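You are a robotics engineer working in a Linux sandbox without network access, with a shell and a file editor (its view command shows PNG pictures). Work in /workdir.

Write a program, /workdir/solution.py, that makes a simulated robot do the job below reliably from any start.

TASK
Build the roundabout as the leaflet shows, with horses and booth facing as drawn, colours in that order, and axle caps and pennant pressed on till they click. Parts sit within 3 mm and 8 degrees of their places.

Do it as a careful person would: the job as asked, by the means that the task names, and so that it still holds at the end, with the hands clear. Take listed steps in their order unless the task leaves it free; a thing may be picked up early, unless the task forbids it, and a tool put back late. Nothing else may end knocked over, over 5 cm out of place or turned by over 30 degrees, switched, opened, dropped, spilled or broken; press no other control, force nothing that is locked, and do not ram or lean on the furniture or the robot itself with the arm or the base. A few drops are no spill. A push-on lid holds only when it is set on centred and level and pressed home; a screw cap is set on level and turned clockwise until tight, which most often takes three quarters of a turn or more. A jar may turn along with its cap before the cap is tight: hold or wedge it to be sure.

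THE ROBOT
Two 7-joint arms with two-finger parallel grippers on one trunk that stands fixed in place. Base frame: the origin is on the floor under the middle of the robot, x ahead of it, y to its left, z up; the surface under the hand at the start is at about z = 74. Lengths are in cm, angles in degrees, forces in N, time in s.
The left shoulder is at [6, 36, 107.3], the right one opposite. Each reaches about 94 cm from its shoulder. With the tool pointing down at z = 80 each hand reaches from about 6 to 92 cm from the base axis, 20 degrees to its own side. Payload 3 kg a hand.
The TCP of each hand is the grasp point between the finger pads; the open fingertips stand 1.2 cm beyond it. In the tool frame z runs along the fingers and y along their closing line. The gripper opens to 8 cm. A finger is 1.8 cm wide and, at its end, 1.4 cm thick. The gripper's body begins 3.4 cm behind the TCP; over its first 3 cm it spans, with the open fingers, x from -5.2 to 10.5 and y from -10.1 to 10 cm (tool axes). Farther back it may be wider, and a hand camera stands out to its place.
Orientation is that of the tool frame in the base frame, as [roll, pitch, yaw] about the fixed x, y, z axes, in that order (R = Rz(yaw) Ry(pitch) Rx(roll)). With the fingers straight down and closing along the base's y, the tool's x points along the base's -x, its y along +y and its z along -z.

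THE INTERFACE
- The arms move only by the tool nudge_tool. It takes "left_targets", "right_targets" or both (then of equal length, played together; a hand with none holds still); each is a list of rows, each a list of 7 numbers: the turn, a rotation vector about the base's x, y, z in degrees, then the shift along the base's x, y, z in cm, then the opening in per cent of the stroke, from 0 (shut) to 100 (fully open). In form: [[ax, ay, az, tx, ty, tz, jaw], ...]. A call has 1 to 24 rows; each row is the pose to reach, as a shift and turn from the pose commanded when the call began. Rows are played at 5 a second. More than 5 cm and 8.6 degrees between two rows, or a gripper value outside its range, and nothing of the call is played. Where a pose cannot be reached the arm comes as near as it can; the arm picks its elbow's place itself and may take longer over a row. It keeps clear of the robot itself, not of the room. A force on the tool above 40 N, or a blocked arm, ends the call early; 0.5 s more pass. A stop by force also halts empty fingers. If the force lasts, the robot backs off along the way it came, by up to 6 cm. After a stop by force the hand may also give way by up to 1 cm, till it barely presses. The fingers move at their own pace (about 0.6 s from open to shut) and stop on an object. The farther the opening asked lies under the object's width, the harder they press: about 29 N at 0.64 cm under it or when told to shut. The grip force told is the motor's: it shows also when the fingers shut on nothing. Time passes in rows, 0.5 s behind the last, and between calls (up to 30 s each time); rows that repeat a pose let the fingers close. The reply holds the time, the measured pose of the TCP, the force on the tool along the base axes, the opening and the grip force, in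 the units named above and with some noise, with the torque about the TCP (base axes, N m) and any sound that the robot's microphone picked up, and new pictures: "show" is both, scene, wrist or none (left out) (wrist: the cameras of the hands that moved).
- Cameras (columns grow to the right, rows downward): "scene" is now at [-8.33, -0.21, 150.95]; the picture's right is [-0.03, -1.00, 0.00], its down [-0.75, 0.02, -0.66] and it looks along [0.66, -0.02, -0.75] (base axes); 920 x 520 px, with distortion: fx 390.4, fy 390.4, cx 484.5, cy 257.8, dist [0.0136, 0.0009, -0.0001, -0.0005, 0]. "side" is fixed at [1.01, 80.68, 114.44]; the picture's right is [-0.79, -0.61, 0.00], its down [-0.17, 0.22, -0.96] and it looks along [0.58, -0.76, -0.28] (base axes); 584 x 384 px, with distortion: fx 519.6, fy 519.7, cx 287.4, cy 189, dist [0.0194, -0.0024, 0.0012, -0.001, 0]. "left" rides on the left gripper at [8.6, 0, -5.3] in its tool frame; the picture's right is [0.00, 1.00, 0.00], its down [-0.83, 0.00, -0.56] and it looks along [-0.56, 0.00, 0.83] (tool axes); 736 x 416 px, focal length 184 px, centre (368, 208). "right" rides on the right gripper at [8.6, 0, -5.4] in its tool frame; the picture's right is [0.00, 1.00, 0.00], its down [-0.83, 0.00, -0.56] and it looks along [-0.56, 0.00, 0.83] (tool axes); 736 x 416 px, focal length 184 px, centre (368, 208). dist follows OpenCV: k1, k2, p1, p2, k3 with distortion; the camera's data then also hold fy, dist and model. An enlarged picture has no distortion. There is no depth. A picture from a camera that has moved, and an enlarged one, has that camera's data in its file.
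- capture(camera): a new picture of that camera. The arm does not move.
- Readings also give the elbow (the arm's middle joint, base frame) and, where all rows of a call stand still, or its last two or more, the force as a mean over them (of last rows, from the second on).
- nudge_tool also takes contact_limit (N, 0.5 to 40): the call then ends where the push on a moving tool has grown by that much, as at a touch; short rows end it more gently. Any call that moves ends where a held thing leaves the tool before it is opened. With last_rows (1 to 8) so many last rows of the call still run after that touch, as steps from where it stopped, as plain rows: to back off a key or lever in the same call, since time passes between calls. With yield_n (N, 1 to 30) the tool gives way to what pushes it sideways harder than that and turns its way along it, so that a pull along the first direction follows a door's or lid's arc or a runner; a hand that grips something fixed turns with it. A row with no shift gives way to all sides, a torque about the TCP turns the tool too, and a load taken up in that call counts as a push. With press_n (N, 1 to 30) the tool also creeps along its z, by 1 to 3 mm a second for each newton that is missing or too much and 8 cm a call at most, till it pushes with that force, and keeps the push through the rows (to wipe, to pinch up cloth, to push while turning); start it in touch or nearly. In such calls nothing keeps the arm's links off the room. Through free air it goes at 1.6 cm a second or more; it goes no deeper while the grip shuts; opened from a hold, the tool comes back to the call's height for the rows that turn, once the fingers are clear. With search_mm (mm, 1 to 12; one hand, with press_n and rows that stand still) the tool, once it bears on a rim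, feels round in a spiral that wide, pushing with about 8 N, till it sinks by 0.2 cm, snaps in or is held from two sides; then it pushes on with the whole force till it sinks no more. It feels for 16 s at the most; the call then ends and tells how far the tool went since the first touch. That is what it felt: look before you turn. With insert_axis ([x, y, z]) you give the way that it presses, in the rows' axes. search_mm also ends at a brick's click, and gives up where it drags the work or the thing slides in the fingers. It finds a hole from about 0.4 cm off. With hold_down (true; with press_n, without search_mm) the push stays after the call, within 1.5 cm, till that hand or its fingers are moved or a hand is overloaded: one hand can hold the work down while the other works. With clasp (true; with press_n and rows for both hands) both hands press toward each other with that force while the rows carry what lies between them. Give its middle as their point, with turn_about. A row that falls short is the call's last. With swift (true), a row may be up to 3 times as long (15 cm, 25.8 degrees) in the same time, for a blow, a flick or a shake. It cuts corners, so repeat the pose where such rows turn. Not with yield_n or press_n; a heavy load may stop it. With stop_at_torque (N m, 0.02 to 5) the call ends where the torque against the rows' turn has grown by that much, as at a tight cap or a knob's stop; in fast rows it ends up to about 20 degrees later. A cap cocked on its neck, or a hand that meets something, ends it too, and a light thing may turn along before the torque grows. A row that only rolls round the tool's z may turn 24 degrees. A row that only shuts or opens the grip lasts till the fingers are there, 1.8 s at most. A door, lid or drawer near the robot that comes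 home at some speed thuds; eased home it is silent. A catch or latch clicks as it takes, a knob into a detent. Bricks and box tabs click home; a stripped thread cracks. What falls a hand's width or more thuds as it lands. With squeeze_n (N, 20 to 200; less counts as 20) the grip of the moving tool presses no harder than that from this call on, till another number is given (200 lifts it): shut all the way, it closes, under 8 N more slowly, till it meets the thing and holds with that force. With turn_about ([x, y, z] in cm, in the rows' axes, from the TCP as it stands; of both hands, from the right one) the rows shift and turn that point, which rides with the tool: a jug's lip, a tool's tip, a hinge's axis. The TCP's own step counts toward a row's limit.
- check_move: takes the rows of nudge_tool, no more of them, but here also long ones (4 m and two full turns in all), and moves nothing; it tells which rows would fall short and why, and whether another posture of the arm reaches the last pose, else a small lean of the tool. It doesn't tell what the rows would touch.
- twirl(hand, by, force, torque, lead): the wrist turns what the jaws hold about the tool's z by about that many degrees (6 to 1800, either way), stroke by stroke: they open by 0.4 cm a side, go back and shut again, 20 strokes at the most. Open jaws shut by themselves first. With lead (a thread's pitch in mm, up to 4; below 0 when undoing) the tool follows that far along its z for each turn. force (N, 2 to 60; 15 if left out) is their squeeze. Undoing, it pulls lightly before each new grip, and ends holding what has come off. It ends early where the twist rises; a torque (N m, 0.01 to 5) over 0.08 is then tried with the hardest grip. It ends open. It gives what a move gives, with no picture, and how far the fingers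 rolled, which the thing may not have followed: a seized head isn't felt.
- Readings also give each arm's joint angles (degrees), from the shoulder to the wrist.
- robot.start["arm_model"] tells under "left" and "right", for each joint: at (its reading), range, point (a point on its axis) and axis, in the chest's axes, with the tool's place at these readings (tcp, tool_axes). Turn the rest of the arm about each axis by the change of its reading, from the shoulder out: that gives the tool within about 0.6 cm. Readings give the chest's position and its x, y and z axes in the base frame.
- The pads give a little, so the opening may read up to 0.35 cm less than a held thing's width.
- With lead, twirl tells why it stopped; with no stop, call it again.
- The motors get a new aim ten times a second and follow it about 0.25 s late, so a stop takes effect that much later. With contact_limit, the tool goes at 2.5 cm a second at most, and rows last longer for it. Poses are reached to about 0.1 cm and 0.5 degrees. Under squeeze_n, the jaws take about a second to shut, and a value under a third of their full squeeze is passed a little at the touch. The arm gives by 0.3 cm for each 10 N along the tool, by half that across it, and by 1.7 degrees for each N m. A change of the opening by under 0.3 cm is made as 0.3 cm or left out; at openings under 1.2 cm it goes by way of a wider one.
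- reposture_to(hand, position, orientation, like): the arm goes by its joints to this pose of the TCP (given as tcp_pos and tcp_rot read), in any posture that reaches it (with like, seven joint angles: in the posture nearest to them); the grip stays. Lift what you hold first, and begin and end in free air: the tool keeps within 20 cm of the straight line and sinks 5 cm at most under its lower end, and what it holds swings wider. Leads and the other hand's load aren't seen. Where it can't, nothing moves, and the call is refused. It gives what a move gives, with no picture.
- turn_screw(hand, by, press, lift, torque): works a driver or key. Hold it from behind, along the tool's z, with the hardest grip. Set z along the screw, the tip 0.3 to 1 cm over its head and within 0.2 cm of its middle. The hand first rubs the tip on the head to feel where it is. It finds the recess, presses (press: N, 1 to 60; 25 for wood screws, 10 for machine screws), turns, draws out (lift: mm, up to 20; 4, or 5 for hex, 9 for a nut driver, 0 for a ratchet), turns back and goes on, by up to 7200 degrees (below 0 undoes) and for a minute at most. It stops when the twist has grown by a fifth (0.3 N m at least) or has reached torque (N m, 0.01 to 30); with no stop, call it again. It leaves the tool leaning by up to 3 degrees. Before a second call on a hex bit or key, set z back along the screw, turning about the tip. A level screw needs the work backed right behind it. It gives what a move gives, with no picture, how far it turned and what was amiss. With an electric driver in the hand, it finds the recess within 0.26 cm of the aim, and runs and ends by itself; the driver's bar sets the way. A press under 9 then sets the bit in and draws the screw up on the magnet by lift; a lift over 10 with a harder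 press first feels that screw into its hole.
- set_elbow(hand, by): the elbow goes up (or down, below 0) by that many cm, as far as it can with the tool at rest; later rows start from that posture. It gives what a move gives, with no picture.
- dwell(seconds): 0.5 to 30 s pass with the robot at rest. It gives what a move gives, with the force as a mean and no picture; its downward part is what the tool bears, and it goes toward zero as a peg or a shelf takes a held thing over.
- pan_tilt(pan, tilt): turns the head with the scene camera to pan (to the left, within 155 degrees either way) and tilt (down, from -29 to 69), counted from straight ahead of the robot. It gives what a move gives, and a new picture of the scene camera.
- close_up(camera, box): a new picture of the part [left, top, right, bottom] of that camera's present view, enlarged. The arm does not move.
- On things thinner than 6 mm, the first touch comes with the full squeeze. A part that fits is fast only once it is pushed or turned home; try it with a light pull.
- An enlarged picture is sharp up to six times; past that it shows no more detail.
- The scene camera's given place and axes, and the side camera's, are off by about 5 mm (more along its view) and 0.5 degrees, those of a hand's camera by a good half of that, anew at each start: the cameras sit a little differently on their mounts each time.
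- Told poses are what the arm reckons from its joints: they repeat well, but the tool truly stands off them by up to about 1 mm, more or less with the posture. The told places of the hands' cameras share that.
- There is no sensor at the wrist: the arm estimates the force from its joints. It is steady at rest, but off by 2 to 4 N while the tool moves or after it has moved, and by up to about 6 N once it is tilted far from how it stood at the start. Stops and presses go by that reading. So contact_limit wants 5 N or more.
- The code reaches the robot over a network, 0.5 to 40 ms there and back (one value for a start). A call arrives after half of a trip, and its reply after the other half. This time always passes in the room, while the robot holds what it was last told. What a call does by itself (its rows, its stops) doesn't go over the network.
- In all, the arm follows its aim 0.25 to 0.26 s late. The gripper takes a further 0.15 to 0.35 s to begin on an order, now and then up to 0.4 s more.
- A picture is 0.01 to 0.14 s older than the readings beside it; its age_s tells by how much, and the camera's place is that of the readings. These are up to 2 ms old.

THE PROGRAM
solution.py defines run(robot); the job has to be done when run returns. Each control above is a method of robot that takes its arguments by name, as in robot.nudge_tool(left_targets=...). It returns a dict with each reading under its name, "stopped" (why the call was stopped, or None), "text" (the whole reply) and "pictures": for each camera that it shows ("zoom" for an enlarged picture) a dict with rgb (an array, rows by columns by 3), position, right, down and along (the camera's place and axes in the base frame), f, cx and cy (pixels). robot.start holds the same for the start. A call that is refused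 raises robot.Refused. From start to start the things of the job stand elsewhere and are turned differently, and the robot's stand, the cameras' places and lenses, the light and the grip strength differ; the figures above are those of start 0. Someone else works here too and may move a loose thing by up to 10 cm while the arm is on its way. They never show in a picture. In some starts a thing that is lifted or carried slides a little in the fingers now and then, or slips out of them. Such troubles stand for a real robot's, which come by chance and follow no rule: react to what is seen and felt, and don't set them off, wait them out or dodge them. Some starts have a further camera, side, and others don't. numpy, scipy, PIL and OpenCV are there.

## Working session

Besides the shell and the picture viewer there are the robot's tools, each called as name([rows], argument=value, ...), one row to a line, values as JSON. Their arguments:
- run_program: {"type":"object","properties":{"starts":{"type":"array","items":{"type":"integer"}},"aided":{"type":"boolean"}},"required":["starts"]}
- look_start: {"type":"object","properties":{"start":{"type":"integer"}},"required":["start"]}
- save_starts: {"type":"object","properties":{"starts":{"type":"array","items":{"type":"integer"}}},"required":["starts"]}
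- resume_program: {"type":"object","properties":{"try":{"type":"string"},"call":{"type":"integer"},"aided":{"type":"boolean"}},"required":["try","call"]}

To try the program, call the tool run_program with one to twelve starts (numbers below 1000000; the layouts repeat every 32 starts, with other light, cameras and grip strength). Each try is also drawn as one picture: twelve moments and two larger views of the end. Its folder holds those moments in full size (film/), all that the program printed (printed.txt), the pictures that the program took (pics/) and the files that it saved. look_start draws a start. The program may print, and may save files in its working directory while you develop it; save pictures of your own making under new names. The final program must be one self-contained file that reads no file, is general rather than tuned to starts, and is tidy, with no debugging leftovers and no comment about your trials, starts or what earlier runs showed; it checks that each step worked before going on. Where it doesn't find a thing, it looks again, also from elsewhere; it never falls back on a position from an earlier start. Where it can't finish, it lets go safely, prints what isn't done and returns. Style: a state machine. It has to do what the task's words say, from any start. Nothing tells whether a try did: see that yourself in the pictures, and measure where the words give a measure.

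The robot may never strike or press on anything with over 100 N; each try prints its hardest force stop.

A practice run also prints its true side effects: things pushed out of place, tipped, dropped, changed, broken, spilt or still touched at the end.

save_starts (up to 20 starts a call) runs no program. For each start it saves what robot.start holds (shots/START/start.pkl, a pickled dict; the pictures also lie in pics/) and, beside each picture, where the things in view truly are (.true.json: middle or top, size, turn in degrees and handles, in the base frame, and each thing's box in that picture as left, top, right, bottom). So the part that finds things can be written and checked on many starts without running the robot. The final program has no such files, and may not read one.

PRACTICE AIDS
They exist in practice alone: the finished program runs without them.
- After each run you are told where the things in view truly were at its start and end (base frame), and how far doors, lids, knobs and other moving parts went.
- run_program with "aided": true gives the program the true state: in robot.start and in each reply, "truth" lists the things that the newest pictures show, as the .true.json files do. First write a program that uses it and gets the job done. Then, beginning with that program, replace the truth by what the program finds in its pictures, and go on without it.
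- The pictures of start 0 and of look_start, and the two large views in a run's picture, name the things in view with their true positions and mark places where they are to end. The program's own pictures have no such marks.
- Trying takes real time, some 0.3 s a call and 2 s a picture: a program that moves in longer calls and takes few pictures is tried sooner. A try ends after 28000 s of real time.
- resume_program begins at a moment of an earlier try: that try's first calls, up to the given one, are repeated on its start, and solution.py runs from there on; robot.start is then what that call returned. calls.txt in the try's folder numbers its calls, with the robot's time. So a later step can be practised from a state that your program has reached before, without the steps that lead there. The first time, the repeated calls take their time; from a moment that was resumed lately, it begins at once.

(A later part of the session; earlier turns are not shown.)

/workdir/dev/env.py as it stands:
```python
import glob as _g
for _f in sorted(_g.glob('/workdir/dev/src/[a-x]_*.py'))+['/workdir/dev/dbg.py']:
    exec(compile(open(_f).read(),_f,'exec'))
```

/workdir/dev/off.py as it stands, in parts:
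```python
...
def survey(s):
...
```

```bash
cd /workdir/dev && cat src/e_find.py
```

```text
# ---------------------------------------------------------------------------------------------
# Finding parts
# ---------------------------------------------------------------------------------------------

SEARCH_SCALE = 13.0     # pixels to the centimetre at which a search is made
SURE, LIKELY, CLEAR_LEAD = 0.75, 0.55, 0.04
UPRIGHT_SPREAD = (0.3, 0.3, 0.03, 0.0, 0.0, 8.0)
LYING_SPREAD = (0.3, 0.3, 0.05, 4.0, 4.0, 8.0)
FIRM_SPREAD = (0.025, 0.05, 0.025, 0.5, 0.5, 0.7)
SLID_SPREAD = (0.15, 0.05, 0.15, 1.0, 6.0, 4.0)


@dataclass(eq=False)
class Thing:
    kind: Kind
    pose: np.ndarray
    score: float = 1.0
    faced: bool = False     # whether a close view has told its front from its back

    @property
    def middle(self):
        return carry(self.pose, self.kind.mesh.middle)

    @property
    def item(self):
        return self.kind.mesh, self.pose


def likeness(mesh, where, view):
    """How well the picture bears out a mesh at a pose, from 0 to 1."""
    small = view.reduced(24.0 / view.scale(carry(where, mesh.middle)))
    return 0.65 * support(mesh, where, small, 3.0) + 0.35 * colour_match(mesh, where, small)


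def settle(kind, guesses, view, reach):
    """The part that fits the picture best within a reach (cm) of one of the guessed poses."""
    small = view.reduced(SEARCH_SCALE / view.scale(carry(guesses[0], kind.mesh.middle)))
    found = sorted((search(kind.mesh, guess, small, reach) for guess in guesses), key=lambda hit: -hit[0])
    things = []
    for score, where in found[:3]:
        if score > 0.85 * found[0][0]:
            spread = np.array(UPRIGHT_SPREAD if tilt(where) < 5 else LYING_SPREAD)
            where = refine(kind.mesh, where, [small], spread, 0.25, 3.0)
            if small is not view:
                where = refine(kind.mesh, where, [view], spread * (1, 1, 0.3, 1, 1, 1), 0.06)
            things.append(Thing(kind, where, likeness(kind.mesh, where, view)))
    return max(things, key=lambda thing: thing.score, default=Thing(kind, guesses[0], 0.0))


def resting(kind, rest, spot, level):
    """The poses that look different for a part in one of its rests, with its middle over a spot."""
    period = kind.period if tilt(rest) % 179 < 5 else 360
    rest = shift(*spot[:2] - carry(rest, kind.mesh.middle)[:2], level) @ rest
    return [spun(rest, spin, spot) for spin in np.arange(0, period or 1, 20 if kind.mesh.radius < 3 else period / 8)]


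def flagged(thing, view):
    """The thing; a standing pennant is turned so that its flag covers the teal in a view."""
    if thing.kind is not PENNANT or tilt(thing.pose) > 20:
        return thing
    pole = np.maximum(*(silhouette(view, [(PENNANT.mesh, thing.pose @ turn(Z, spin))], GOLD) for spin in (0, 180)))
    teal = (view.colours[TEAL] - 0.4) * (1 - pole) / view.scale(thing.middle) ** 2

    def merit(spin):
        flag = silhouette(view, [(PENNANT.mesh, thing.pose @ turn(Z, spin))], TEAL)
        return teal[flag > 0].sum() - abs(spin) / 5000

    rough = max(range(-180, 180, 10), key=merit)
    return replace(thing, pose=thing.pose @ turn(Z, max(range(rough - 8, rough + 9, 2), key=merit)), faced=True)


def relocate(thing, view, reach):
    """The thing as a closer view shows it, within a reach (cm) of where it was believed to be.
    Where it fits poorly as it was believed to lie, its other rests are tried."""
    kind = thing.kind

    def best(*angles):
        return settle(kind, [spun(thing.pose, angle, thing.middle) for angle in angles], view, reach)

    if kind.period != 360 and tilt(thing.pose) % 160 < 20:
        seen = replace(best(0), faced=True)
    else:
        kept, flipped = best(0, -20, 20), best(180, 160, 200)
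        lead = kept.score - flipped.score
        seen = replace(flipped if lead < -CLEAR_LEAD else kept, faced=thing.faced or abs(lead) > CLEAR_LEAD)
    if seen.score > SURE:
        return seen
    level = carry(thing.pose, kind.mesh.vertices)[:, 2].min()
    other = settle(kind, [guess for rest in kind.rests for guess in resting(kind, rest, thing.middle, level)],
                   view, reach + 0.7)
    return other if other.score > max(seen.score + 2 * CLEAR_LEAD, LIKELY + 0.1) else seen


def refit(thing, view):
    """A held thing as a view shows it. The fingers centre it, but it can slide and turn between them."""
    mesh, back = thing.kind.mesh, inverse(view.tool)
    local = copy.copy(view)
    local.camera = back @ view.camera

    def best(guesses, spread, error):
        poses = [view.tool @ refine(mesh, guess, [local], spread, error) for guess in guesses]
        return max((replace(thing, pose=where, score=likeness(mesh, where, view)) for where in poses),
                   key=lambda fit: fit.score)

    def variants(fit, slides, swings, spins):
        held = back @ fit.pose
        return ([shift(*slide) @ turn(Y, swing) @ held for slide in slides for swing in swings]
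                + [held @ turn(Z, spin) for spin in spins])

    firm = best(variants(thing, np.outer((0, -0.06, 0.06), Y), [0], []), FIRM_SPREAD, 0.08)
    moved = length(firm.middle - thing.middle) > 0.1
    if firm.score > max(SURE, thing.score - 0.06) and not moved:
        return firm
    slid = best(variants(thing, np.outer((0, 0.3, 0.7), back[:3, :3] @ -Z), (0, -10, 10, -22, 22), (-20, -10, 10, 20)),
                SLID_SPREAD, 0.25)
    slid = best(variants(slid, np.outer((0, -0.25, 0.25), unit(local.camera[:3, 3])), (0, -4, 4), (-8, 8)),
                SLID_SPREAD, 0.1)
    return slid if slid.score > firm.score + (0.01 if moved else 0.07) else firm


def track(items, screens, view, spread):
    """The small motion of the first of some items, which move as one, that fits them to a view,
    and how well the clearest of them then fits."""
    origin, back = items[0][1], inverse(view.camera)
    tracks = [(item[0], view.behind([other for other in items + screens if other is not item]),
               lambda step, local=inverse(origin) @ item[1]: back @ nudged(origin, step) @ local) for item in items]
    reaches = np.geomspace(np.clip(0.35 * view.scale(origin[:3, 3]), 4, 40), 2, 6)
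    step = align(tracks, spread, reaches, spacing=8.0)
    return step, max(support(mesh, view.camera @ place(step), own) for mesh, own, place in tracks)


def blobs(view, colour, ignored=False):
    """The middles and sizes (pixels) of the patches of a colour; of grey, the dark spots."""
    if colour == GREY:
        light = view.shades[..., 1]
        mask = (cv2.morphologyEx(light, cv2.MORPH_BLACKHAT, np.ones((15, 15))) > 0.25)
        mask &= view.colours[GREY] > 0.4
    else:
        mask = view.colours[colour] > 0.5
        mask = cv2.morphologyEx(mask.astype(np.uint8), cv2.MORPH_CLOSE, np.ones((3, 3)))
    _, _, stats, middles = cv2.connectedComponentsWithStats(np.uint8(mask > ignored))
    return [(middle, area) for middle, area in zip(middles[1:], stats[1:, cv2.CC_STAT_AREA]) if area >= 8]


def silhouette(view, items, colour=None):
    """The pixels that meshes at their poses cover, or those to which they give a colour."""
    mask, back = np.zeros(view.rgb.shape[:2], np.uint8), inverse(view.camera)
    for mesh, where in sorted(items, key=lambda item: item[1][2, 3]):
        a, b, c = local = carry(back @ where, mesh.triangles).transpose(1, 0, 2)
        shown = (local[..., 2] > 0.5).all(0) & ((np.cross(b - a, c - a) * a).sum(1) < 0)
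        for corners, own in zip(view.pixels(local).transpose(1, 0, 2)[shown], mesh.colours[shown]):
            cv2.fillConvexPoly(mask, np.round(corners).astype(np.int32), int(colour in (None, own)))
    return mask


def guesses_at(kind, rests, view, pixel, area, floor):
    """The poses on a floor of heights that would give such a patch of the part's colour."""
    guesses, levels = [], TABLE_HEIGHT + np.arange(0, MAST_HEIGHT, 0.1)
    for rest in rests:
        spots = view.on_level(pixel, levels[:, None] + carry(rest, kind.mesh.middle)[2])
        for spot in spots[np.abs(floor[cells(spots)] - levels) <= 0.05]:
            if kind.patch_size[0] <= np.sqrt(area) / view.scale(spot) <= kind.patch_size[1]:
                guesses += resting(kind, rest, spot, floor[cells(spot)])
    return guesses


def detect(view, wanted, known):
    """The parts of the wanted kinds (a list, with repeats) that a view shows besides the known items.

    The patches of each colour are tried, where many parts are wanted at first only for standing
    ones. What is left of them is tried again, and last for parts that lie on the known items."""
    sure, tried, done = [], [], set()
    free = cv2.erode(np.uint8(bare_table(view)), disc(1)) | silhouette(view, known)
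    table = np.full(MAP_SHAPE, TABLE_HEIGHT)
    tops = np.maximum(cv2.morphologyEx(relief(known, 0.15, 0), cv2.MORPH_OPEN, disc(0.8 / CELL)), table)
    for lying, floor in ((False, table), (False, table), (True, table), (True, tops)):
        for kind in dict.fromkeys(wanted):
            if wanted.count(kind) == sum(thing.kind is kind for thing in sure):
                continue
            rests = kind.rests if lying or kind is PENNANT or len(wanted) < 5 else kind.rests[:1]
            taken = silhouette(view, known, kind.colour if floor is tops else None)
            taken = cv2.dilate(taken | silhouette(view, [thing.item for thing in sure]), disc(1 + (floor is tops)))
            for pixel, area in blobs(view, kind.colour, taken):
                guesses = guesses_at(kind, rests, view, pixel, area, floor)
                trial = (kind, len(guesses), *pixel)
                if guesses and trial not in done and stands_free(kind, guesses[0], view, free):
                    done.add(trial)
                    thing = settle(kind, guesses, view, 0.7 + 0.25 * kind.mesh.radius)
                    tried += [thing] * bool(view.shows(view.project(carry(thing.pose, kind.mesh.vertices))).all())
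        sure = [thing for thing in best_of(tried, wanted) if thing.score > SURE]
    return best_of(tried, wanted)


def stands_free(kind, where, view, free):
    """Whether there is some free ground around a part, unlike one on a leaflet or another kit."""
    ring = [(x, y, where[2, 3]) for x, y in circle(kind.mesh.radius + 1.0, where[:2, 3], 36)]
    return sample(free, view.project([ring])).mean() > 0.3


def best_of(things, wanted):
    """The likeliest things that don't stand in each other's place, no more than are wanted."""
    chosen = []
    for thing in sorted(things, key=lambda thing: -thing.score):
        room = wanted.count(thing.kind) > sum(other.kind is thing.kind for other in chosen)
        if thing.score > LIKELY and room and not any(overlap(thing, other) for other in chosen):
            chosen.append(thing)
    return chosen


def overlap(one, other):
    radii = sorted(thing.kind.mesh.radius for thing in (one, other))
    return length((one.middle - other.middle)[:2]) < 0.7 * radii[1]


def find_base(view):
    """The base's pose from the largest purple patch in a picture, and how well it fits."""
    patches = blobs(view, PURPLE)
    if not patches:
        return None, 0.0
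    level = TABLE_HEIGHT + PLATE_HEIGHT
    middle = view.on_level(max(patches, key=lambda patch: patch[1])[0], level)
    guesses = [shift(*middle) @ turn(Z, yaw) @ shift(*-BASE.middle[:2]) for yaw in range(0, 360, 5)]
    small = view.reduced(0.6 * SEARCH_SCALE / view.scale(middle))
    where = max((search(BASE, guess, small, 1.5) for guess in guesses), key=lambda hit: hit[0])[1]
    return fit_base([where, where @ shift(*BASE.middle[:2]) @ turn(Z, 180) @ shift(*-BASE.middle[:2])], view, 1.0)


def fit_base(guesses, view, reach):
    """The base's pose in the frame that the view's camera is believed in, and how well it fits.

    A fit can catch on the wrong row of the plate's holes, so the rows next to it are tried too."""
    small = view.reduced(SEARCH_SCALE / view.scale(guesses[0][:3, 3]))

    def best(starts):
        poses = [refine(BASE, where, [small], (0.3, 0.3, 0.4, 0.7, 0.7, 2.0), 0.3) for where in starts]
        poses = [refine(BASE, where, [view], (0.3, 0.3, 0.3, 0.5, 0.5, 1.0), 0.1) for where in poses]
        return max(((where, support(BASE, where, view)) for where in poses), key=lambda fit: fit[1])

    hits = [sorted((search(BASE, raised(guess, rise), small, reach) for rise in np.linspace(-1.2, 1.2, 7)),
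                   key=lambda hit: -hit[0]) for guess in guesses]
    where, score = best([where for some in hits for _, where in some[:2]])
    if score > 0.85:
        return where, score
    return best([where @ shift(HOLE_PITCH * x, HOLE_PITCH * y) for x in (-1, 0, 1) for y in (-1, 0, 1)])


def calibrate(views, base):
    """From a hand camera's pictures of the base: the step that corrects the camera's mount, and
    the base's pose as that arm reckons it. The arm may also be off a little in each picture."""
    fits = [fit_base([base], view, 2.5) for view in views]
    views, seen = ([entry for entry, (_, score) in zip(entries, fits) if score > SURE]
                   for entries in (views, [where for where, _ in fits]))
    if len(views) < 3:
        return None
    spread = np.concatenate([[0.4] * 3, [0.5] * 3, (1, 1, 0.1, 0.05, 0.05, 2), [0.02] * 3 * len(views)])

    def placer(index):
        return lambda values: inverse(shift(*values[12 + 3 * index:][:3]) @ views[index].camera
                                      @ nudged(np.eye(4), values[:6])) @ nudged(base, values[6:12])

    def misses(values):
        return np.concatenate([values / spread] + [
            difference(placer(index)(values), inverse(view.camera) @ where) / np.repeat((0.005, 0.05), 3)
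            for index, (view, where) in enumerate(zip(views, seen))])

    values = least_squares(misses, np.zeros(len(spread))).x
    values = align([(BASE, view, placer(index)) for index, view in enumerate(views)], spread, (3, 2, 2), values)
    return values[:6], nudged(base, values[6:12])
```

```bash
cd /workdir/dev && cat src/b_parts.py
```

```text
# ---------------------------------------------------------------------------------------------
# The kit. A part's origin is the middle of its foot. The base's origin is the foot of the mast,
# with x to the right and y to the back as the leaflet draws it.
# ---------------------------------------------------------------------------------------------

TABLE_HEIGHT = 74.0
PLATE_HEIGHT, MAST_HEIGHT, AXLE_HEIGHT, PIN_HEIGHT = 2.0, 13.0, 2.8, 0.9
IDLER_AXLE, CRANK_AXLE, BOOTH_PLACE = (5.5, 0.0), (8.6, 0.0), (8.3, 4.4)
HOLE_PITCH, DECK_FLOOR, HORSE_RING = 1.27, 0.2, 4.6
FRONT = turn(X, 90)


def polar(radius, degrees):
    return radius * np.cos(np.radians(degrees)), radius * np.sin(np.radians(degrees))


def hub(radius, bore, low, high, colour=GOLD, at=(0.0, 0.0)):
    return lathe([(bore, low), (radius, low), (radius, high - 0.045), (radius - 0.045, high),
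                  (bore, high)], colour, at)


def pin(radius, low, high, at, colour=GREY):
    return lathe([(0, low), (radius, low), (radius, high - 0.17), (radius / 2, high), (0, high)],
                 colour, at, 12)


def base_mesh():
    outline = rectangle(8.69, 6.0, 0.5, 3, at=(1.7, 0.0))
    holes = [(1.7 + HOLE_PITCH * i, HOLE_PITCH * j) for i in range(-6, 7) for j in range(-4, 5)
             if j or i not in (-2, -1, 3, 5, 6)]
    return Mesh(prism(outline, -PLATE_HEIGHT, -0.004, GREY), patch(outline, -0.004, PURPLE),
                *(patch(circle(0.21, at, 10), 0, GREY) for at in holes),
                pin(0.3, 0, MAST_HEIGHT, (0, 0)),
                *(hub(0.49, 0.2, 0, 0.78, at=at) for at in (IDLER_AXLE, CRANK_AXLE)),
                *(pin(0.2, 0.78, AXLE_HEIGHT, at) for at in (IDLER_AXLE, CRANK_AXLE)),
                *(pin(0.2, 0, PIN_HEIGHT, np.add(BOOTH_PLACE, (x, 0))) for x in (-0.8, 0.8)))


def gear_mesh(radius, hub_radius, bore, height, holes, hole_radius, hole_ring):
    disc = lathe([(hub_radius, 0), (radius, 0), (radius, 0.24), (hub_radius, 0.24)], GOLD, sides=36)
    return Mesh(disc, hub(hub_radius, bore, 0, height),
                *(patch(circle(hole_radius, polar(hole_ring, 360 * k / holes), 16), 0.24, GREY)
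                  for k in range(holes)))


def deck_mesh():
    floor = lathe([(1.1, 0), (6.2, 0), (6.2, DECK_FLOOR), (5.89, DECK_FLOOR), (1.1, DECK_FLOOR)],
                  [PURPLE, PURPLE, PURPLE, CREAM, CREAM], sides=60)
    pins = [carry(turn(Z, 60 * k), (x, -HORSE_RING, 0))[:2] for k in range(6) for x in (-0.9, 0.9)]
    return Mesh(floor, hub(1.1, 0.35, 0, 2.0), *(pin(0.15, DECK_FLOOR, PIN_HEIGHT, at) for at in pins),
                *(patch(circle(0.22, polar(2.54, 30 * k), 10), DECK_FLOOR, GREY) for k in range(12)))


def horse_mesh(colour):
    body = [(-1.5, 1.18), (-1.34, 1.22), (-0.83, 1.94), (0.61, 1.94), (1.11, 1.62), (0.98, 1.31),
            (1.23, 1.21), (1.4, 1.72), (1.02, 2.08), (1.1, 2.92), (1.52, 2.74), (1.7, 2.87),
            (1.15, 3.54), (1.05, 3.87), (0.9, 3.52), (0.3, 2.82), (-0.75, 2.76), (-1.25, 2.65),
            (-1.61, 2.77), (-1.7, 1.96), (-1.36, 2.52), (-1.13, 2.01)]
    saddle = rectangle(0.385, 0.35, 0.1, at=(-0.205, 2.57))
    return Mesh(prism(rectangle(1.51, 0.705, 0.3), 0, 0.77, CREAM),
                *(patch(circle(0.185, (x, 0)), 0.77, GREY) for x in (-0.9, 0.9)),
                prism(circle(0.187), 0.77, 1.94, GOLD), prism(body, -0.5, 0.5, colour, FRONT),
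                prism(saddle, -0.53, 0.53, GOLD, FRONT))


def booth_mesh():
    return Mesh(prism(rectangle(1.4, 1.0, 0.1), 0, 3.2, CREAM),
                prism([(-1.5, 3.2), (1.5, 3.2), (0, 4.28)], -1.1, 1.1, RED, FRONT),
                patch(rectangle(0.95, 0.54, 0.25, 2, at=(0, 2.17)), 1.0, GREY, FRONT),
                patch(rectangle(1.0, 0.44, at=(0, 0.86)), 1.0, RED, FRONT))


def crank_mesh():
    wheel = [(0.25, 0.875), (1.754, 0.875), (1.8, 0.921), (1.8, 1.024), (1.754, 1.07), (0.25, 1.07)]
    handle = [(0, 1.07), (0.345, 1.07), (0.345, 2.86), (0.25, 2.97), (0, 2.97)]
    return Mesh(lathe(wheel, RED, sides=32), lathe(handle, GREY, (1.35, 0), 16),
                lathe([(0.25, 0), (1.265, 0), (1.265, 0.875), (0.25, 0.875)], GREY))


def drum_mesh(colour):
    return Mesh(lathe([(0.33, 0), (1.2, 0), (1.2, 2.19), (0.33, 2.19)], (colour, CREAM) * 6))


def canopy_mesh():
    return Mesh(lathe([(0.9, 0), (5.71, 0), (5.71, 0.57), (0.9, 1.8)], (RED, CREAM) * 8, sides=48),
                hub(0.9, 0.34, 1.6, 2.65))


def cap_mesh():
    return Mesh(lathe([(0, 0.85), (0.24, 0.85), (0.24, 0), (0.605, 0), (0.65, 0.045), (0.65, 0.945),
                       (0.5, 1.1), (0, 1.1)], TEAL))


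def pennant_mesh():
    knob = [(0, 0.83), (0.35, 0.83), (0.35, 0), (0.65, 0), (0.7, 0.05), (0.7, 0.96), (0.57, 1.1), (0, 1.1)]
    return Mesh(lathe(knob, GOLD), lathe([(0, 1.1), (0.13, 1.1), (0.13, 3.66), (0.07, 3.72), (0, 3.72)], GOLD, sides=12),
                prism([(0.12, 2.55), (1.7, 3.11), (0.12, 3.63)], -0.02, 0.02, TEAL, FRONT))


class Pinch(NamedTuple):
    """Where the fingers can hold a part."""
    point: tuple
    width: float
    closing: tuple = None   # None where it is round: then any direction across its axis will do
    cost: float = 0.0
    skew: float = 0.0       # by so many degrees the shutting fingers turn it on the table


@dataclass(eq=False)
class Kind:
    """A kind of part: its looks, the ways it can be held and the ways it can lie."""
    name: str
    mesh: Mesh
    colour: int             # the colour that it is first looked for by
    patch_size: tuple       # between what widths (cm) a square of that patch's area lies
    period: float           # the turn after which it looks the same; 0 for any turn
    pinches: list
    downs: tuple = ()       # its own directions, other than its foot, that can point down at rest
    stands: float = 16.0    # the tilt from which it settles when it is let go

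    def rests(self):
        """Its poses on a level top: upright first."""
        rests = [np.eye(4)]
        for down in self.downs:
            lying = pose(Rotation.align_vectors([-Z], [unit(np.array(down, float))])[0].as_matrix(), (0, 0, 0))
            rests.append(shift(z=-carry(lying, self.mesh.vertices)[:, 2].min()) @ lying)
        return rests


def askew(pinch, *angles):
    """A pinch on flat faces, and the same with the fingers coming down askew by each angle."""
    return [pinch] + [pinch._replace(cost=pinch.cost + angle / 6, skew=sign * angle)
                      for angle in angles for sign in (-1, 1)]


def horse_kind(name, colour):
    pinches = [*askew(Pinch((-0.1, 0, 2.4), 1.05, Y), 18, 32), Pinch((0, 0, 2.6), 3.35, X, 5.0),
               *askew(Pinch((-0.6, 0, 1.46), 2.92, Z, 6.0), 20)]
    return Kind(name, horse_mesh(colour), colour, (0.8, 3.2), 360, pinches,
                ((0, 1, 0.07), (0, -1, 0.07), (1, 0, -0.07), (-1, 0, -0.1), (-0.38, 0, 0.92)), 20.0)


def drum_kind(name, colour):
    return Kind(name, drum_mesh(colour), colour, (0.7, 3.0), 60,
                [Pinch((0, 0, 1.45), 2.4), *askew(Pinch((0, 0, 1.1), 2.2, Z, 4.0), 20)], (X,), 25.0)


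BASE = base_mesh()
BOOTH = Kind("pay booth", booth_mesh(), RED, (1.0, 4.0), 360,
             [*askew(Pinch((0, 0, 1.85), 2.0, Y), 15), *askew(Pinch((0, 0, 1.85), 2.8, X), 15),
              Pinch((0, 0, 2.14), 4.28, Z, 6.0)],
             ((0, 1, -0.03), (0, -1, -0.03), (1, 0, -0.03), (-1, 0, -0.03), (0.58, 0, 0.81), (-0.58, 0, 0.81)))
COLLAR = Kind("thrust collar", Mesh(hub(0.9, 0.35, 0, 0.8, GREY)), GREY, (0.2, 1.8), 0,
              [Pinch((0, 0, 0.55), 1.8), *askew(Pinch((0, 0, 0.4), 0.8, Z, 4.0), 20)], (X,), 40.0)
GEAR = Kind("large gear", gear_mesh(3.54, 0.9, 0.35, 2.4, 6, 0.715, 2.165), GOLD, (3.5, 7.0), 60,
            [Pinch((0, 0, 1.7), 1.8), Pinch((0, 0, 0.12), 7.08, cost=4.0)], (Z, (0.63, 0, 0.78)), 68.0)
IDLER = Kind("idler gear", gear_mesh(1.82, 0.65, 0.24, 1.1, 4, 0.373, 1.14), GOLD, (1.6, 4.2), 90,
             [Pinch((0, 0, 0.8), 1.3), Pinch((0, 0, 0.12), 3.64, cost=4.0)], (Z, (0.57, 0, 0.82)), 68.0)
CRANK = Kind("crank wheel", crank_mesh(), RED, (1.6, 4.0), 360, [Pinch((0, 0, 0.97), 3.6)],
             ((-0.55, 0, 0.83), (0.6, 0.74, 0.31), (0.6, -0.74, 0.31)), 45.0)
CAP = Kind("axle cap", cap_mesh(), TEAL, (0.7, 2.0), 0,
           [Pinch((0, 0, 0.6), 1.3), Pinch((0, 0, 0.35), 1.3, cost=1.0), *askew(Pinch((0, 0, 0.55), 1.1, Z, 4.0), 20)],
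           (X, Z), 25.0)
DECK = Kind("deck", deck_mesh(), GOLD, (1.5, 3.5), 60, [Pinch((0, 0, 1.4), 2.2)])
RED_HORSE = horse_kind("red horse", RED)
TEAL_HORSE = horse_kind("teal horse", TEAL)
YELLOW_HORSE = horse_kind("yellow horse", GOLD)
PURPLE_DRUM = drum_kind("purple drum", PURPLE)
RED_DRUM = drum_kind("red drum", RED)
CANOPY = Kind("canopy", canopy_mesh(), GOLD, (0.9, 2.6), 45, [Pinch((0, 0, 2.35), 1.8)])
PENNANT = Kind("pennant", pennant_mesh(), GOLD, (0.8, 2.2), 360,
               [Pinch((0, 0, 0.55), 1.4), Pinch((0, 0, 1.86), 3.72, Z, 4.0)],
               ((0.36, 0.93, 0), (0.36, -0.93, 0)), 22.0)


@dataclass(eq=False)
class Seat:
    """A part's place in the base's frame."""
    kind: Kind
    pose: np.ndarray
    entry: float            # the height of the tip of the pin that it goes on
    fall: float = 0.15      # how far it may slide down after it is let go
    pressed: bool = False
    on_deck: bool = False

    @property
    def on_mast(self):
        return self.entry == MAST_HEIGHT

    @property
    def on_two_pins(self):
        return self.on_deck or self.kind is BOOTH


DECK_HEIGHT = 3.2


def mast_seat(kind, height):
    return Seat(kind, shift(z=height), MAST_HEIGHT, fall=3.0)


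def horse_seat(kind, slot):
    where = turn(Z, 60 * slot) @ shift(0, -HORSE_RING, DECK_HEIGHT + DECK_FLOOR)
    return Seat(kind, where, DECK_HEIGHT + PIN_HEIGHT, on_deck=True)


# The leaflet's steps, in their order. The slots count anticlockwise from the front of the deck.
SEATS = [
    Seat(BOOTH, shift(*BOOTH_PLACE), PIN_HEIGHT), mast_seat(COLLAR, 0.0),
    mast_seat(GEAR, 0.8), Seat(IDLER, shift(*IDLER_AXLE, 0.8), AXLE_HEIGHT, fall=0.5),
    Seat(CRANK, shift(*CRANK_AXLE, 0.8), AXLE_HEIGHT, fall=0.5),
    *(Seat(CAP, shift(*axle, 1.92), AXLE_HEIGHT, fall=0.0, pressed=True) for axle in (IDLER_AXLE, CRANK_AXLE)),
    mast_seat(DECK, DECK_HEIGHT),
    horse_seat(RED_HORSE, 3), horse_seat(RED_HORSE, 0),
    horse_seat(YELLOW_HORSE, 2), horse_seat(YELLOW_HORSE, 5),
    horse_seat(TEAL_HORSE, 4), horse_seat(TEAL_HORSE, 1),
    mast_seat(PURPLE_DRUM, 5.2), mast_seat(RED_DRUM, 7.4),
    mast_seat(CANOPY, 9.6),
    Seat(PENNANT, shift(z=12.25), MAST_HEIGHT, fall=0.0, pressed=True),
]
DECK_SEAT, CANOPY_SEAT = (seat for seat in SEATS if seat.kind in (DECK, CANOPY))
```

```bash
cd /workdir/dev && grep -n "" ../runs/030_start31/log.txt | grep -n -A45 "\[587\]" | cut -c1-260 | head -70; ls ../runs/030_start31 | head -20; cat sh.py; cat x_dev.py
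```

```text
215:215:[587] search->CHOOSE  (1.9s)
216:216:[587] choose->APPROACH canopy right seat c0.5 w1.8 pick [ 67.47 -38.68  77.  ] y47 l0 place [64.64  8.02 88.6 ] y-45 l0 (0.5s)
217-217:   #112 relocate canopy 0.91 moved [-0.01  0.07 -0.    0.    0.   -0.1 ] at [ 67.46 -38.6   74.  ] yaw 1.9 tilt 0.0 
218-218:[592] approach->GRASP canopy right seat c0.5 w1.8 pick [ 67.46 -38.6   77.  ] y47 l0 place [64.64  8.02 88.6 ] y-45 l0 (0.3s)
219-219:[596] grasp->CARRY open 1.7 F [-1.   1.1 -0.7] off  (0.0s)
220-220:   #113 refit canopy 0.93 moved [ 0.01 -0.   -0.01  0.01  0.1  -0.1 ] at [ 67.42 -38.66  75.96] yaw 1.5 tilt 0.3 
221-221:   #114 refit canopy 0.91 moved [-0.01 -0.   -0.21  0.03  0.1  -2.22] at [64.62  8.   89.31] yaw -91.6 tilt 0.3 
222-222:[603] carry->CARRY  (5.1s)
223-223:   #115 refit canopy 0.93 moved [-0.    0.    0.    0.    0.   -0.04] at [64.62  8.   89.31] yaw -91.7 tilt 0.3 
224-224:   call 606: stopped (right hand): the held thing left the tool; the commanded pose {'stopped (right hand)': 'the held thing left the tool; the commanded pose is now the measured one'} []
225-225:[606] recover->SEARCH  (0.0s)
226-226:   TRUTH call 607: striped canopy at [62.5 15.5 79.7] unknown
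227-227:   #116 detect 0/1 []
228-228:[611] search->CHOOSE  (2.0s)
229-229:[611] choose->SEARCH  (0.0s)
230-230:   #117 detect 0/1 []
231-231:[615] search->CHOOSE  (2.0s)
232-232:[615] choose->SEARCH  (0.0s)
233-233:   #118 detect 0/1 []
234-234:[620] search->CHOOSE  (1.8s)
235-235:[620] choose->SEARCH  (0.0s)
236-236:   #119 detect 0/1 []
237-237:[626] search->CHOOSE  (2.1s)
238-238:[626] choose->SEARCH  (0.0s)
239-239:   #120 detect 0/1 []
240-240:[630] search->CHOOSE  (1.9s)
241-241:[630] choose->SEARCH  (0.0s)
242-242:   #121 detect 0/1 []
243-243:[639] search->CHOOSE  (2.0s)
244-244:[639] choose->SEARCH  (0.0s)
245-245:   #122 detect 0/1 []
246-246:[643] search->CHOOSE  (2.0s)
247-247:[643] choose->SEARCH  (0.0s)
248-248:   #123 detect 0/1 []
249-249:[649] search->CHOOSE  (2.0s)
250-250:[649] choose->SEARCH  (0.0s)
251-251:   #124 detect 0/1 []
252-252:[653] search->CHOOSE  (1.8s)
253-253:[653] choose->SEARCH  (0.0s)
254-254:   #125 detect 0/1 []
255-255:[659] search->CHOOSE  (1.8s)
256-256:[659] choose->SEARCH  (0.0s)
257-257:   #126 detect 0/1 []
258-258:[665] search->CHOOSE  (2.1s)
259-259:[665] choose->SEARCH  (0.0s)
260-260:   #127 detect 0/1 []
261-261:[674] search->CHOOSE  (2.0s)
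calls.txt
film
film.png
k001.pkl
k002.pkl
k003.pkl
k004.pkl
k005.pkl
k006.pkl
k007.pkl
k008.pkl
k009.pkl
k010.pkl
k011.pkl
k012.pkl
k013.pkl
k014.pkl
k015.pkl
k016.pkl
k017.pkl
import sys,glob,cv2,numpy as np
run=glob.glob(f'/workdir/runs/{sys.argv[1]}')[0]; cols=int(sys.argv[2]); W=1500//cols
ims=[cv2.imread(glob.glob(f'{run}/v{int(n):03d}_*')[0]) for n in sys.argv[3:]]
ims=[cv2.resize(i,(W,W*416//736),interpolation=cv2.INTER_AREA) for i in ims]
while len(ims)%cols: ims.append(ims[0]*0)
cv2.imwrite('/workdir/dev/s1.png',np.vstack([np.hstack(ims[i:i+cols]) for i in range(0,len(ims),cols)]))


# ---- development only ----
import pickle,time,traceback
np.set_printoptions(precision=2,suppress=True,linewidth=200)
_log=open('log.txt','w'); _n=[0]; _calls=[0]; _job=[None]
def LOG(*a): print(*a,file=_log,flush=True)
def _ov(view,items,name,text=''):
    im=np.clip(view.rgb.astype(np.float32)*1.3,0,255).astype(np.uint8)
    for mesh,T in items:
        for p in contour(mesh,inverse(view.camera)@T,view,5).pixels:
            x,y=int(round(p[0])),int(round(p[1])); im[y:y+1,x:x+1]=(0,255,0)
    im=np.ascontiguousarray(im[::-1,::-1]) if view.tool is not None else im
    _n[0]+=1; cv2.putText(im,f'{_n[0]} {name} {text}',(4,16),0,.55,(255,255,0),2)
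    cv2.imwrite(f'v{_n[0]:03d}_{name}.jpg',im[...,::-1],[1,90]); return _n[0]
def _keep(view,name,**k):
    names={id(v):n for n,v in globals().items() if isinstance(v,Mesh)}; names.update({id(v.mesh):n for n,v in globals().items() if isinstance(v,Kind)})
    pickle.dump(dict(rgb=view.rgb,f=view.focal,cx=view.centre[0]+.5,cy=view.centre[1]+.5,camera=view.camera,tool=view.tool,hue=view.table_hue,screens=[(names[id(m)],view.camera@w) for m,w in view.screens],**k),open(name+'.pkl','wb'))
def _wrapfit(name):
    f=globals()[name]
    def g(thing,view,*a,**k):
        r=f(thing,view,*a,**k); n=_ov(view,[r.item],name,f'{thing.kind.name} {r.score:.2f}'); _keep(view,f'k{n:03d}',kind=thing.kind.name,guess=thing.pose,found=r.pose)
        LOG(f'   #{n} {name} {thing.kind.name} {r.score:.2f} moved',difference(thing.pose,r.pose),'at',r.pose[:3,3],f'yaw {heading(r.pose[:,0]):.1f} tilt {tilt(r.pose):.1f}','' if r.faced or name=='refit' else 'UNFACED'); return r
    globals()[name]=g
for _f in('relocate','refit'): _wrapfit(_f)
_detect=detect
def detect(view,wanted,known):
    r=_detect(view,wanted,known); n=_ov(view,[t.item for t in r],'detect'); _keep(view.behind(known),f'k{n:03d}',wanted=[k.name for k in wanted])
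    LOG(f'   #{n} detect {len(r)}/{len(wanted)}',[(t.kind.name,round(float(t.score),2),t.middle[:2].round(1).tolist(),round(tilt(t.pose))) for t in r if t.score<.75 or len(wanted)<9]); return r
_track=track
def track(items,screens,view,spread):
    step,sc=_track(items,screens,view,spread); o=items[0][1]; M=nudged(o,step)@inverse(o); v=view.behind(screens+[(m,M@w) for m,w in items])
    n=_ov(v,[(m,M@w) for m,w in items],'seat'); _keep(view.behind(screens),f'k{n:03d}',guess=o,found=M@o)
    LOG(f'   #{n} seat',step,f'{sc:.2f}'); return step,sc
def _wrapstate(name):
    f=getattr(Job,name)
    def g(self):
        _job[0]=self; t=time.process_time(); r=f(self); p=self.plan; x=''
        if p and name in('choose','approach') and r in(State.APPROACH,State.GRASP): x=f'{p.thing.kind.name} {p.arm.side} {"seat" if p.seated else "table"} c{p.cost:.1f} w{p.width}{" SKEW%d"%p.skew if p.skew else ""} pick {p.pick[:3,3]} y{wrapped(hand_yaw(p.pick)):.0f} l{lean_of(p.pick):.0f} place {p.place[:3,3]} y{wrapped(hand_yaw(p.place)):.0f} l{lean_of(p.place):.0f}'
        if name in('carry','release','check') and r in(State.LOWER,State.CHECK,State.CHOOSE): return r
        if p and name in('grasp','lower','press'): x=f'open {p.arm.opening} F {p.arm.force} off {difference(p.place,p.arm.tool)[:3] if name!="grasp" else ""}'
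        if name=='calibrate': x=[(a.mount[:3,3],a.offset[:3,3]) for a in self.arms]
        if name=='rehearse': x=[t.kind.name for t in self.errands]
        LOG(f'[{_calls[0]}] {name}->{r.name}',x,f'({time.process_time()-t:.1f}s)'); return r
    setattr(Job,name,g)
for _s in State:
    if _s is not State.DONE: _wrapstate(_s.name.lower())
NAMES={'idler gear':IDLER,'red crank wheel':CRANK,'roundabout deck':DECK,'purple striped drum':PURPLE_DRUM,'red striped drum':RED_DRUM,'striped canopy':CANOPY,'thrust collar':COLLAR,'large gear':GEAR,'pay booth':BOOTH,'red horse':RED_HORSE,'teal horse':TEAL_HORSE,'yellow horse':YELLOW_HORSE,'axle cap':CAP}
class _Spy:
    def __init__(s,r): s.r=r; s.start=r.start; s.Refused=r.Refused; s.keys=set(r.start); s.wall=99; s.said=set()
    def __getattr__(s,n):
        def f(**k):
            _calls[0]+=1
            try: r=getattr(s.r,n)(**k)
            except s.Refused as e: LOG(f'   call {_calls[0]} {n} REFUSED',e,k.get('hand'),np.round(k.get('position',0))); raise
            if n=='check_move' and 'every row' not in r['text']: LOG('   check:',r['text'][:150])
            if n!='check_move':
                new={a:b for a,b in r.items() if a not in s.keys and a not in('pictures','truth','text','stopped') and not any(w in a for w in('joints allow','mean force','stopped in','stops so far'))}
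                if r['stopped'] or new and n in('nudge_tool','reposture_to'): LOG(f'   call {_calls[0]}:',(r['stopped'] or '')[:70],new,[(r[a+'_tcp_pos'],r[a+'_force']) for a in('left','right') if a+'_targets' in k])
            j=_job[0]
            if j and j.site and 'right_elbow' in r:
                w=MAP_CORNER[1]+CELL*np.argmax(j.site.clutter[400]<200); s.wall=min(s.wall,r['right_elbow'][1]-w)
            if 'truth' in r and j and j.site:
                for t in r['truth']:
                    c=np.array(t['centre']); k=NAMES.get(t['name'])
                    if k and j.site.loose and not any(o.kind is k and length((o.middle-c)[:2])<1.0 or (j.held is o and o.kind is k) for o in [*j.site.loose,*j.site.fitted.values()]) and (t['name'],*c.round()) not in s.said:
                        s.said.add((t['name'],*c.round())); LOG(f'   TRUTH call {_calls[0]}: {t["name"]} at',c,'unknown')
            return r
        return f
def run(robot):
    spy=_Spy(robot)
    try: Job(spy).run()
    except Exception: LOG(traceback.format_exc()); raise
    finally: LOG('elbow-wall',spy.wall,'cpu',time.process_time())
```

View /workdir/dev/s1.png

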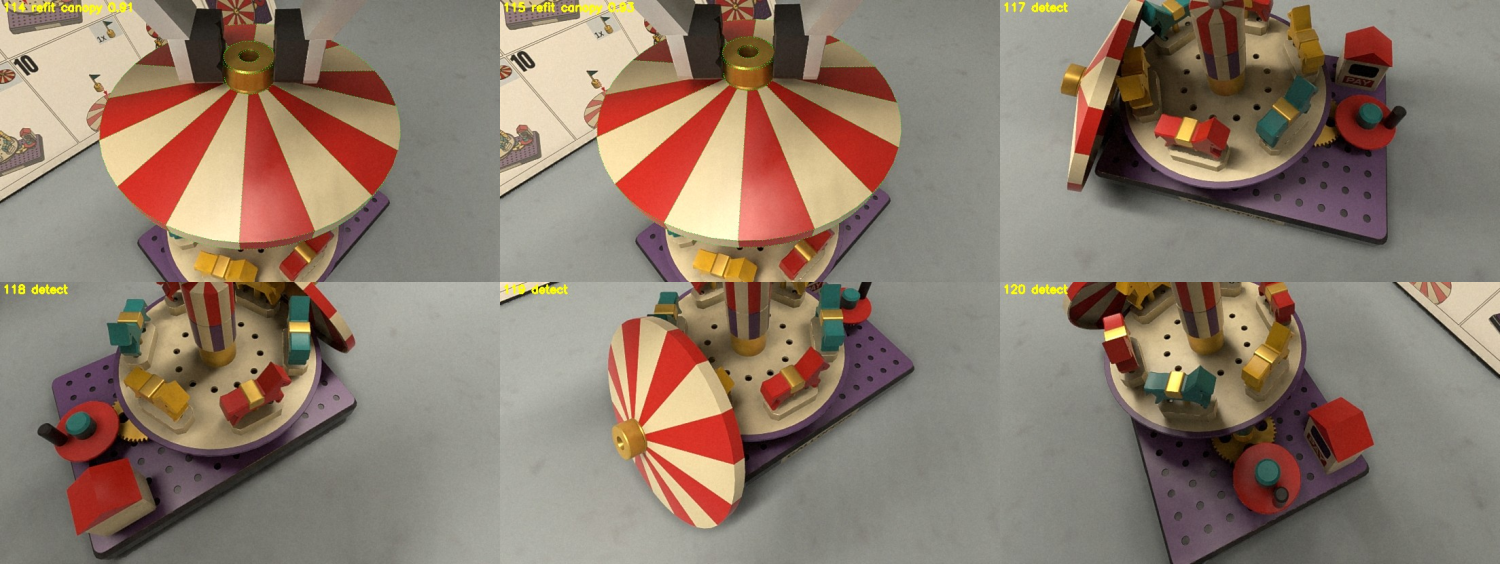

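```bash
cd /workdir/runs && for d in 02[2-9]* 030*; do grep -H -A3 "left the tool" $d/log.txt | grep -v "^--" | awk -v d=$d '/left the tool/{match($0,/\[\(\[[^]]*\]/); s=substr($0,RSTART,RLENGTH); printf "\n%s %s ", d, s} /recover->/{match($0,/recover->[A-Z]*/); printf "%s ", substr($0,RSTART,RLENGTH)} /TRUTH/{match($0,/: .* unknown/); printf "%s ", substr($0,RSTART,RLENGTH)} / detect /{match($0,/detect .*/); printf "%s", substr($0,RSTART,70)}'; done | grep .
```

```text
022_start1 [([73.72, 28.85, 95.73] recover->SEARCH : roundabout deck at [73.7 28.7 75. ] unknown detect 1/1 [('deck', 0.91, [73.7, 28.6], 0)]
022_start1 [([68.82, -19.24, 78.74] recover->SEARCH : red horse at [ 68.7 -19.   75.9] unknown detect 1/1 [('red horse', 0.81, [68.7, -19.0], 0)]
022_start1 [([40.09, 1.17, 88.04] recover->RELEASE : yellow horse at [33.9 -9.5 75.6] unknown 
022_start6  recover->SEARCH detect 1/1 [('axle cap', 0.9, [72.8, -21.4], 180)]
024_start6 [([69.95, -12.67, 90.77] recover->SEARCH : yellow horse at [ 69.5 -17.8  75.6] unknown detect 1/1 [('yellow horse', 0.85, [69.5, -17.8], 87)]
025_start18  recover->SEARCH : yellow horse at [73.5 -9.7 75.4] unknown detect 1/1 [('yellow horse', 0.87, [73.6, -9.8], 158)]
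025_start21 [([53.86, 0.03, 83.72] recover->SEARCH : idler gear at [54.1 -0.7 74.5] unknown detect 1/1 [('idler gear', 0.87, [54.1, -0.6], 0)]
025_start9 [([74.81, 28.94, 77.91] recover->SEARCH : roundabout deck at [74.8 28.8 75. ] unknown detect 1/1 [('deck', 0.86, [74.8, 28.8], 0)]
025_start9 [([67.64, -18.39, 78.81] recover->SEARCH : yellow horse at [ 67.7 -18.7  75.9] unknown detect 1/1 [('yellow horse', 0.85, [67.6, -18.7], 0)]
028_start11 [([76.78, 6.89, 79.21] recover->SEARCH : red horse at [76.1  6.2 75.9] unknown detect 1/1 [('red horse', 0.76, [74.6, 4.4], 86)]
028_start11 [([48.28, -14.84, 79.52] recover->RELEASE 
028_start12 [([56.97, -9.78, 89.83] recover->SEARCH : idler gear at [ 57.1 -10.   74.5] unknown detect 1/1 [('idler gear', 0.81, [56.4, -9.8], 180)]
028_start12 [([78.79, 9.11, 94.68] recover->SEARCH : red horse at [77.1  9.2 75.6] unknown detect 1/1 [('red horse', 0.57, [88.2, 60.9], 157)]
028_start12 [([76.65, 9.34, 91.47] recover->SEARCH : red horse at [77.1 13.2 74.6] unknown detect 1/1 [('red horse', 0.86, [77.2, 13.3], 94)]
028_start26 [([54.55, 0.82, 77.82] recover->SEARCH : idler gear at [54.6  0.8 74.5] unknown detect 1/1 [('idler gear', 0.86, [54.6, 0.8], 0)]
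028_start26  recover->SEARCH : red horse at [42.6 15.2 75.6] unknown detect 1/1 [('red horse', 0.84, [42.6, 15.2], 86)]
028_start26 [([78.03, -34.46, 94.6] recover->SEARCH : teal horse at [ 72.4 -32.9  74.6] unknown detect 1/1 [('teal horse', 0.86, [72.3, -32.7], 94)]
029_start19 [([61.0, -36.31, 77.56] recover->SEARCH : red crank wheel at [ 61.  -36.3  75.5] unknown detect 1/1 [('crank wheel', 0.84, [61.0, -36.3], 0)]
029_start19 [([71.78, -7.11, 78.99] recover->SEARCH : red horse at [71.8 -7.8 75.9] unknown detect 1/1 [('red horse', 0.79, [71.8, -7.7], 0)]
029_start22 [([44.79, -21.56, 78.9] recover->SEARCH : red horse at [ 44.6 -22.5  75.9] unknown detect 1/1 [('red horse', 0.79, [44.7, -22.4], 0)]
029_start22 [([79.37, -3.91, 93.64] recover->SEARCH : yellow horse at [79.2 -3.5 75.9] unknown detect 1/1 [('yellow horse', 0.85, [79.3, -3.5], 0)]
029_start22 [([76.85, -9.13, 78.88] recover->SEARCH : teal horse at [76.8 -9.  75.9] unknown detect 1/1 [('teal horse', 0.86, [76.9, -8.9], 0)]
029_start24 [([60.48, -8.69, 78.83] recover->SEARCH : yellow horse at [60.1 -8.8 75.9] unknown detect 1/1 [('yellow horse', 0.84, [60.1, -8.7], 0)]
029_start24  recover->SEARCH : yellow horse at [ 57.2 -17.   75.6] unknown detect 1/1 [('yellow horse', 0.83, [57.1, -17.0], 86)]
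030_start29 [([56.14, 17.83, 95.81] recover->SEARCH : roundabout deck at [56.1 17.8 75. ] unknown detect 1/1 [('deck', 0.87, [56.1, 18.0], 0)]
030_start30 [([77.75, 5.22, 93.69] recover->SEARCH : large gear at [77.7  5.4 75.2] unknown detect 1/1 [('large gear', 0.82, [77.8, 5.4], 0)]
030_start30 [([69.26, -14.11, 77.91] : idler gear at [ 69.3 -14.2  74.5] unknown recover->CHOOSE 
030_start30 [([48.93, -5.79, 78.86] recover->SEARCH : red horse at [49.  -6.4 75.9] unknown detect 1/1 [('red horse', 0.81, [49.0, -6.4], 0)]
030_start30 [([48.9, -6.14, 78.86] recover->SEARCH detect 1/1 [('red horse', 0.81, [49.0, -6.4], 0)]
030_start31 [([62.12, -14.08, 78.88] recover->SEARCH : red horse at [ 62.  -14.1  75.9] unknown detect 1/1 [('red horse', 0.82, [61.9, -14.2], 0)]
030_start31 [([67.11, -38.81, 92.58] recover->SEARCH : striped canopy at [ 67.5 -38.6  75.3] unknown detect 1/1 [('canopy', 0.87, [67.5, -38.7], 0)]
030_start31  recover->SEARCH : striped canopy at [62.5 15.5 79.7] unknown detect 0/1 []grep: 027_start26/log.txt: No such file or directory
```

```bash
cd /workdir/dev && cat t46.py off.py; python - <<'E'
import pickle,glob
from env import *
from off import *
site=survey(28)
print(type(site))
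E
```

```text
from off import *
s=int(sys.argv[1]); xy=np.array([float(a) for a in sys.argv[2:4]])
site=survey(s); t=min(site.loose,key=lambda t:length(t.middle[:2]-xy)); print(t.kind.name,t.middle,heading(t.pose[:,0]),site.base[:3,3],[(o.kind.name,o.middle[:2].round(1)) for o in site.loose if length(o.middle-t.middle)<14])
P=Planner(site,t,None); g=grips_of(t)
turned = {skew: spun(t.pose, skew, t.middle) for skew in set(g.skews)}
tools = np.reshape([turned[skew] for skew in g.skews], (-1, 4, 4)) @ g.tools
h=np.maximum(P.tight,relief([t.item],.12,.06))
sp=span(g.widths,g.skews)
for w in sorted(set(sp)):
  tl=tools[sp==w]
  ov=overhang(h,tl,hand_points(w+.7))
  for arm in site.arms:
    K=arm.kinematics; j,m=K.solve(tl); room=np.minimum(j-K.limits[:,0],K.limits[:,1]-j); room[:,3]=np.minimum(room[:,3],j[:,3]-27)
    L=K.links(j); r,c=cells(L); cl=(L[...,2]-P.skyline.arm[r//10,c//10])
    mast=np.array([site.base[:3,3]+(0,0,z) for z in np.arange(0,13.1,.5)]); d=length(L[:,:,None]-mast).min(2)
    seen=set()
    for k in np.argsort(ov):
        key=(round(wrapped(hand_yaw(tl[k]))),round(lean_of(tl[k])))
        if m[k]<.3 and key not in seen and ov[k]<.3: seen.add(key); print(round(w,2),arm.side,key,f'room {room[k].min():.0f}@{room[k].argmin()} over {ov[k]:.2f} link {cl[k].min():.1f}@{cl[k].argmin()} mast {d[k].min():.1f}@{d[k].argmin()}',j[k].round())
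from env import *
class R: pass
def fake(s):
    r=R(); r.start=pickle.load(open(f'../shots/{s%32}/start.pkl','rb')); return r
def survey(s):
    f=f'det{s}.pkl'
    c=sorted(glob.glob(f'../runs/0[2-9]*_start{s}/k001.pkl'))
    v=loadk(c[-1].split('/')[2],1) if c else loadv(f'../runs/011_start{s}/scene.pkl')
    v.screens=[]
    if not os.path.exists(f):
        if c: Bt=v.items[0][1]
        else:
            B,sc=find_base(v); cam=v.camera
            Bt=shift(round((B[0,3]-64.7)/5)*5+64.7,round((B[1,3]-8)/5)*5+8,76)@turn(Z,-90)
            x=align([(BASE,v,lambda x:inverse(nudged(cam,x))@Bt)],[.5]*6,[3,2,2],start=difference(cam,Bt@inverse(B)@cam)); v.camera=nudged(cam,x)
        th=detect(v,ALL,[(BASE,Bt)]); print('detected',len(th),min(t.score for t in th),[t.kind.name for t in th if tilt(t.pose)>5])
        pickle.dump((Bt,v.camera,[(ALL.index(t.kind),t.pose,t.score) for t in th]),open(f,'wb'))
    Bt,v.camera,th=pickle.load(open(f,'rb')); th=[Thing(ALL[k],p,sc) for k,p,sc in th]
    known=cv2.dilate(silhouette(v,[(BASE,Bt)]+[(t.kind.mesh,t.pose) for t in th]),disc(8))>0
    r=fake(s); site=Site([Arm(r,'left'),Arm(r,'right')],Bt,clutter(v,known)); site.loose=th; site.view=v
    return site
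def show(p): return f'{p.arm.side[0]} {"seat" if p.seated else "table"} c{p.cost:.1f} w{p.width} pick {p.pick[:3,3].round(1)} y{wrapped(hand_yaw(p.pick)):.0f} l{lean_of(p.pick):.0f} place {p.place[:3,3].round(1)} y{wrapped(hand_yaw(p.place)):.0f} l{lean_of(p.place):.0f}'
detected 18 0.6633826854591105 ['pennant']
<class 'env.Site'>
```

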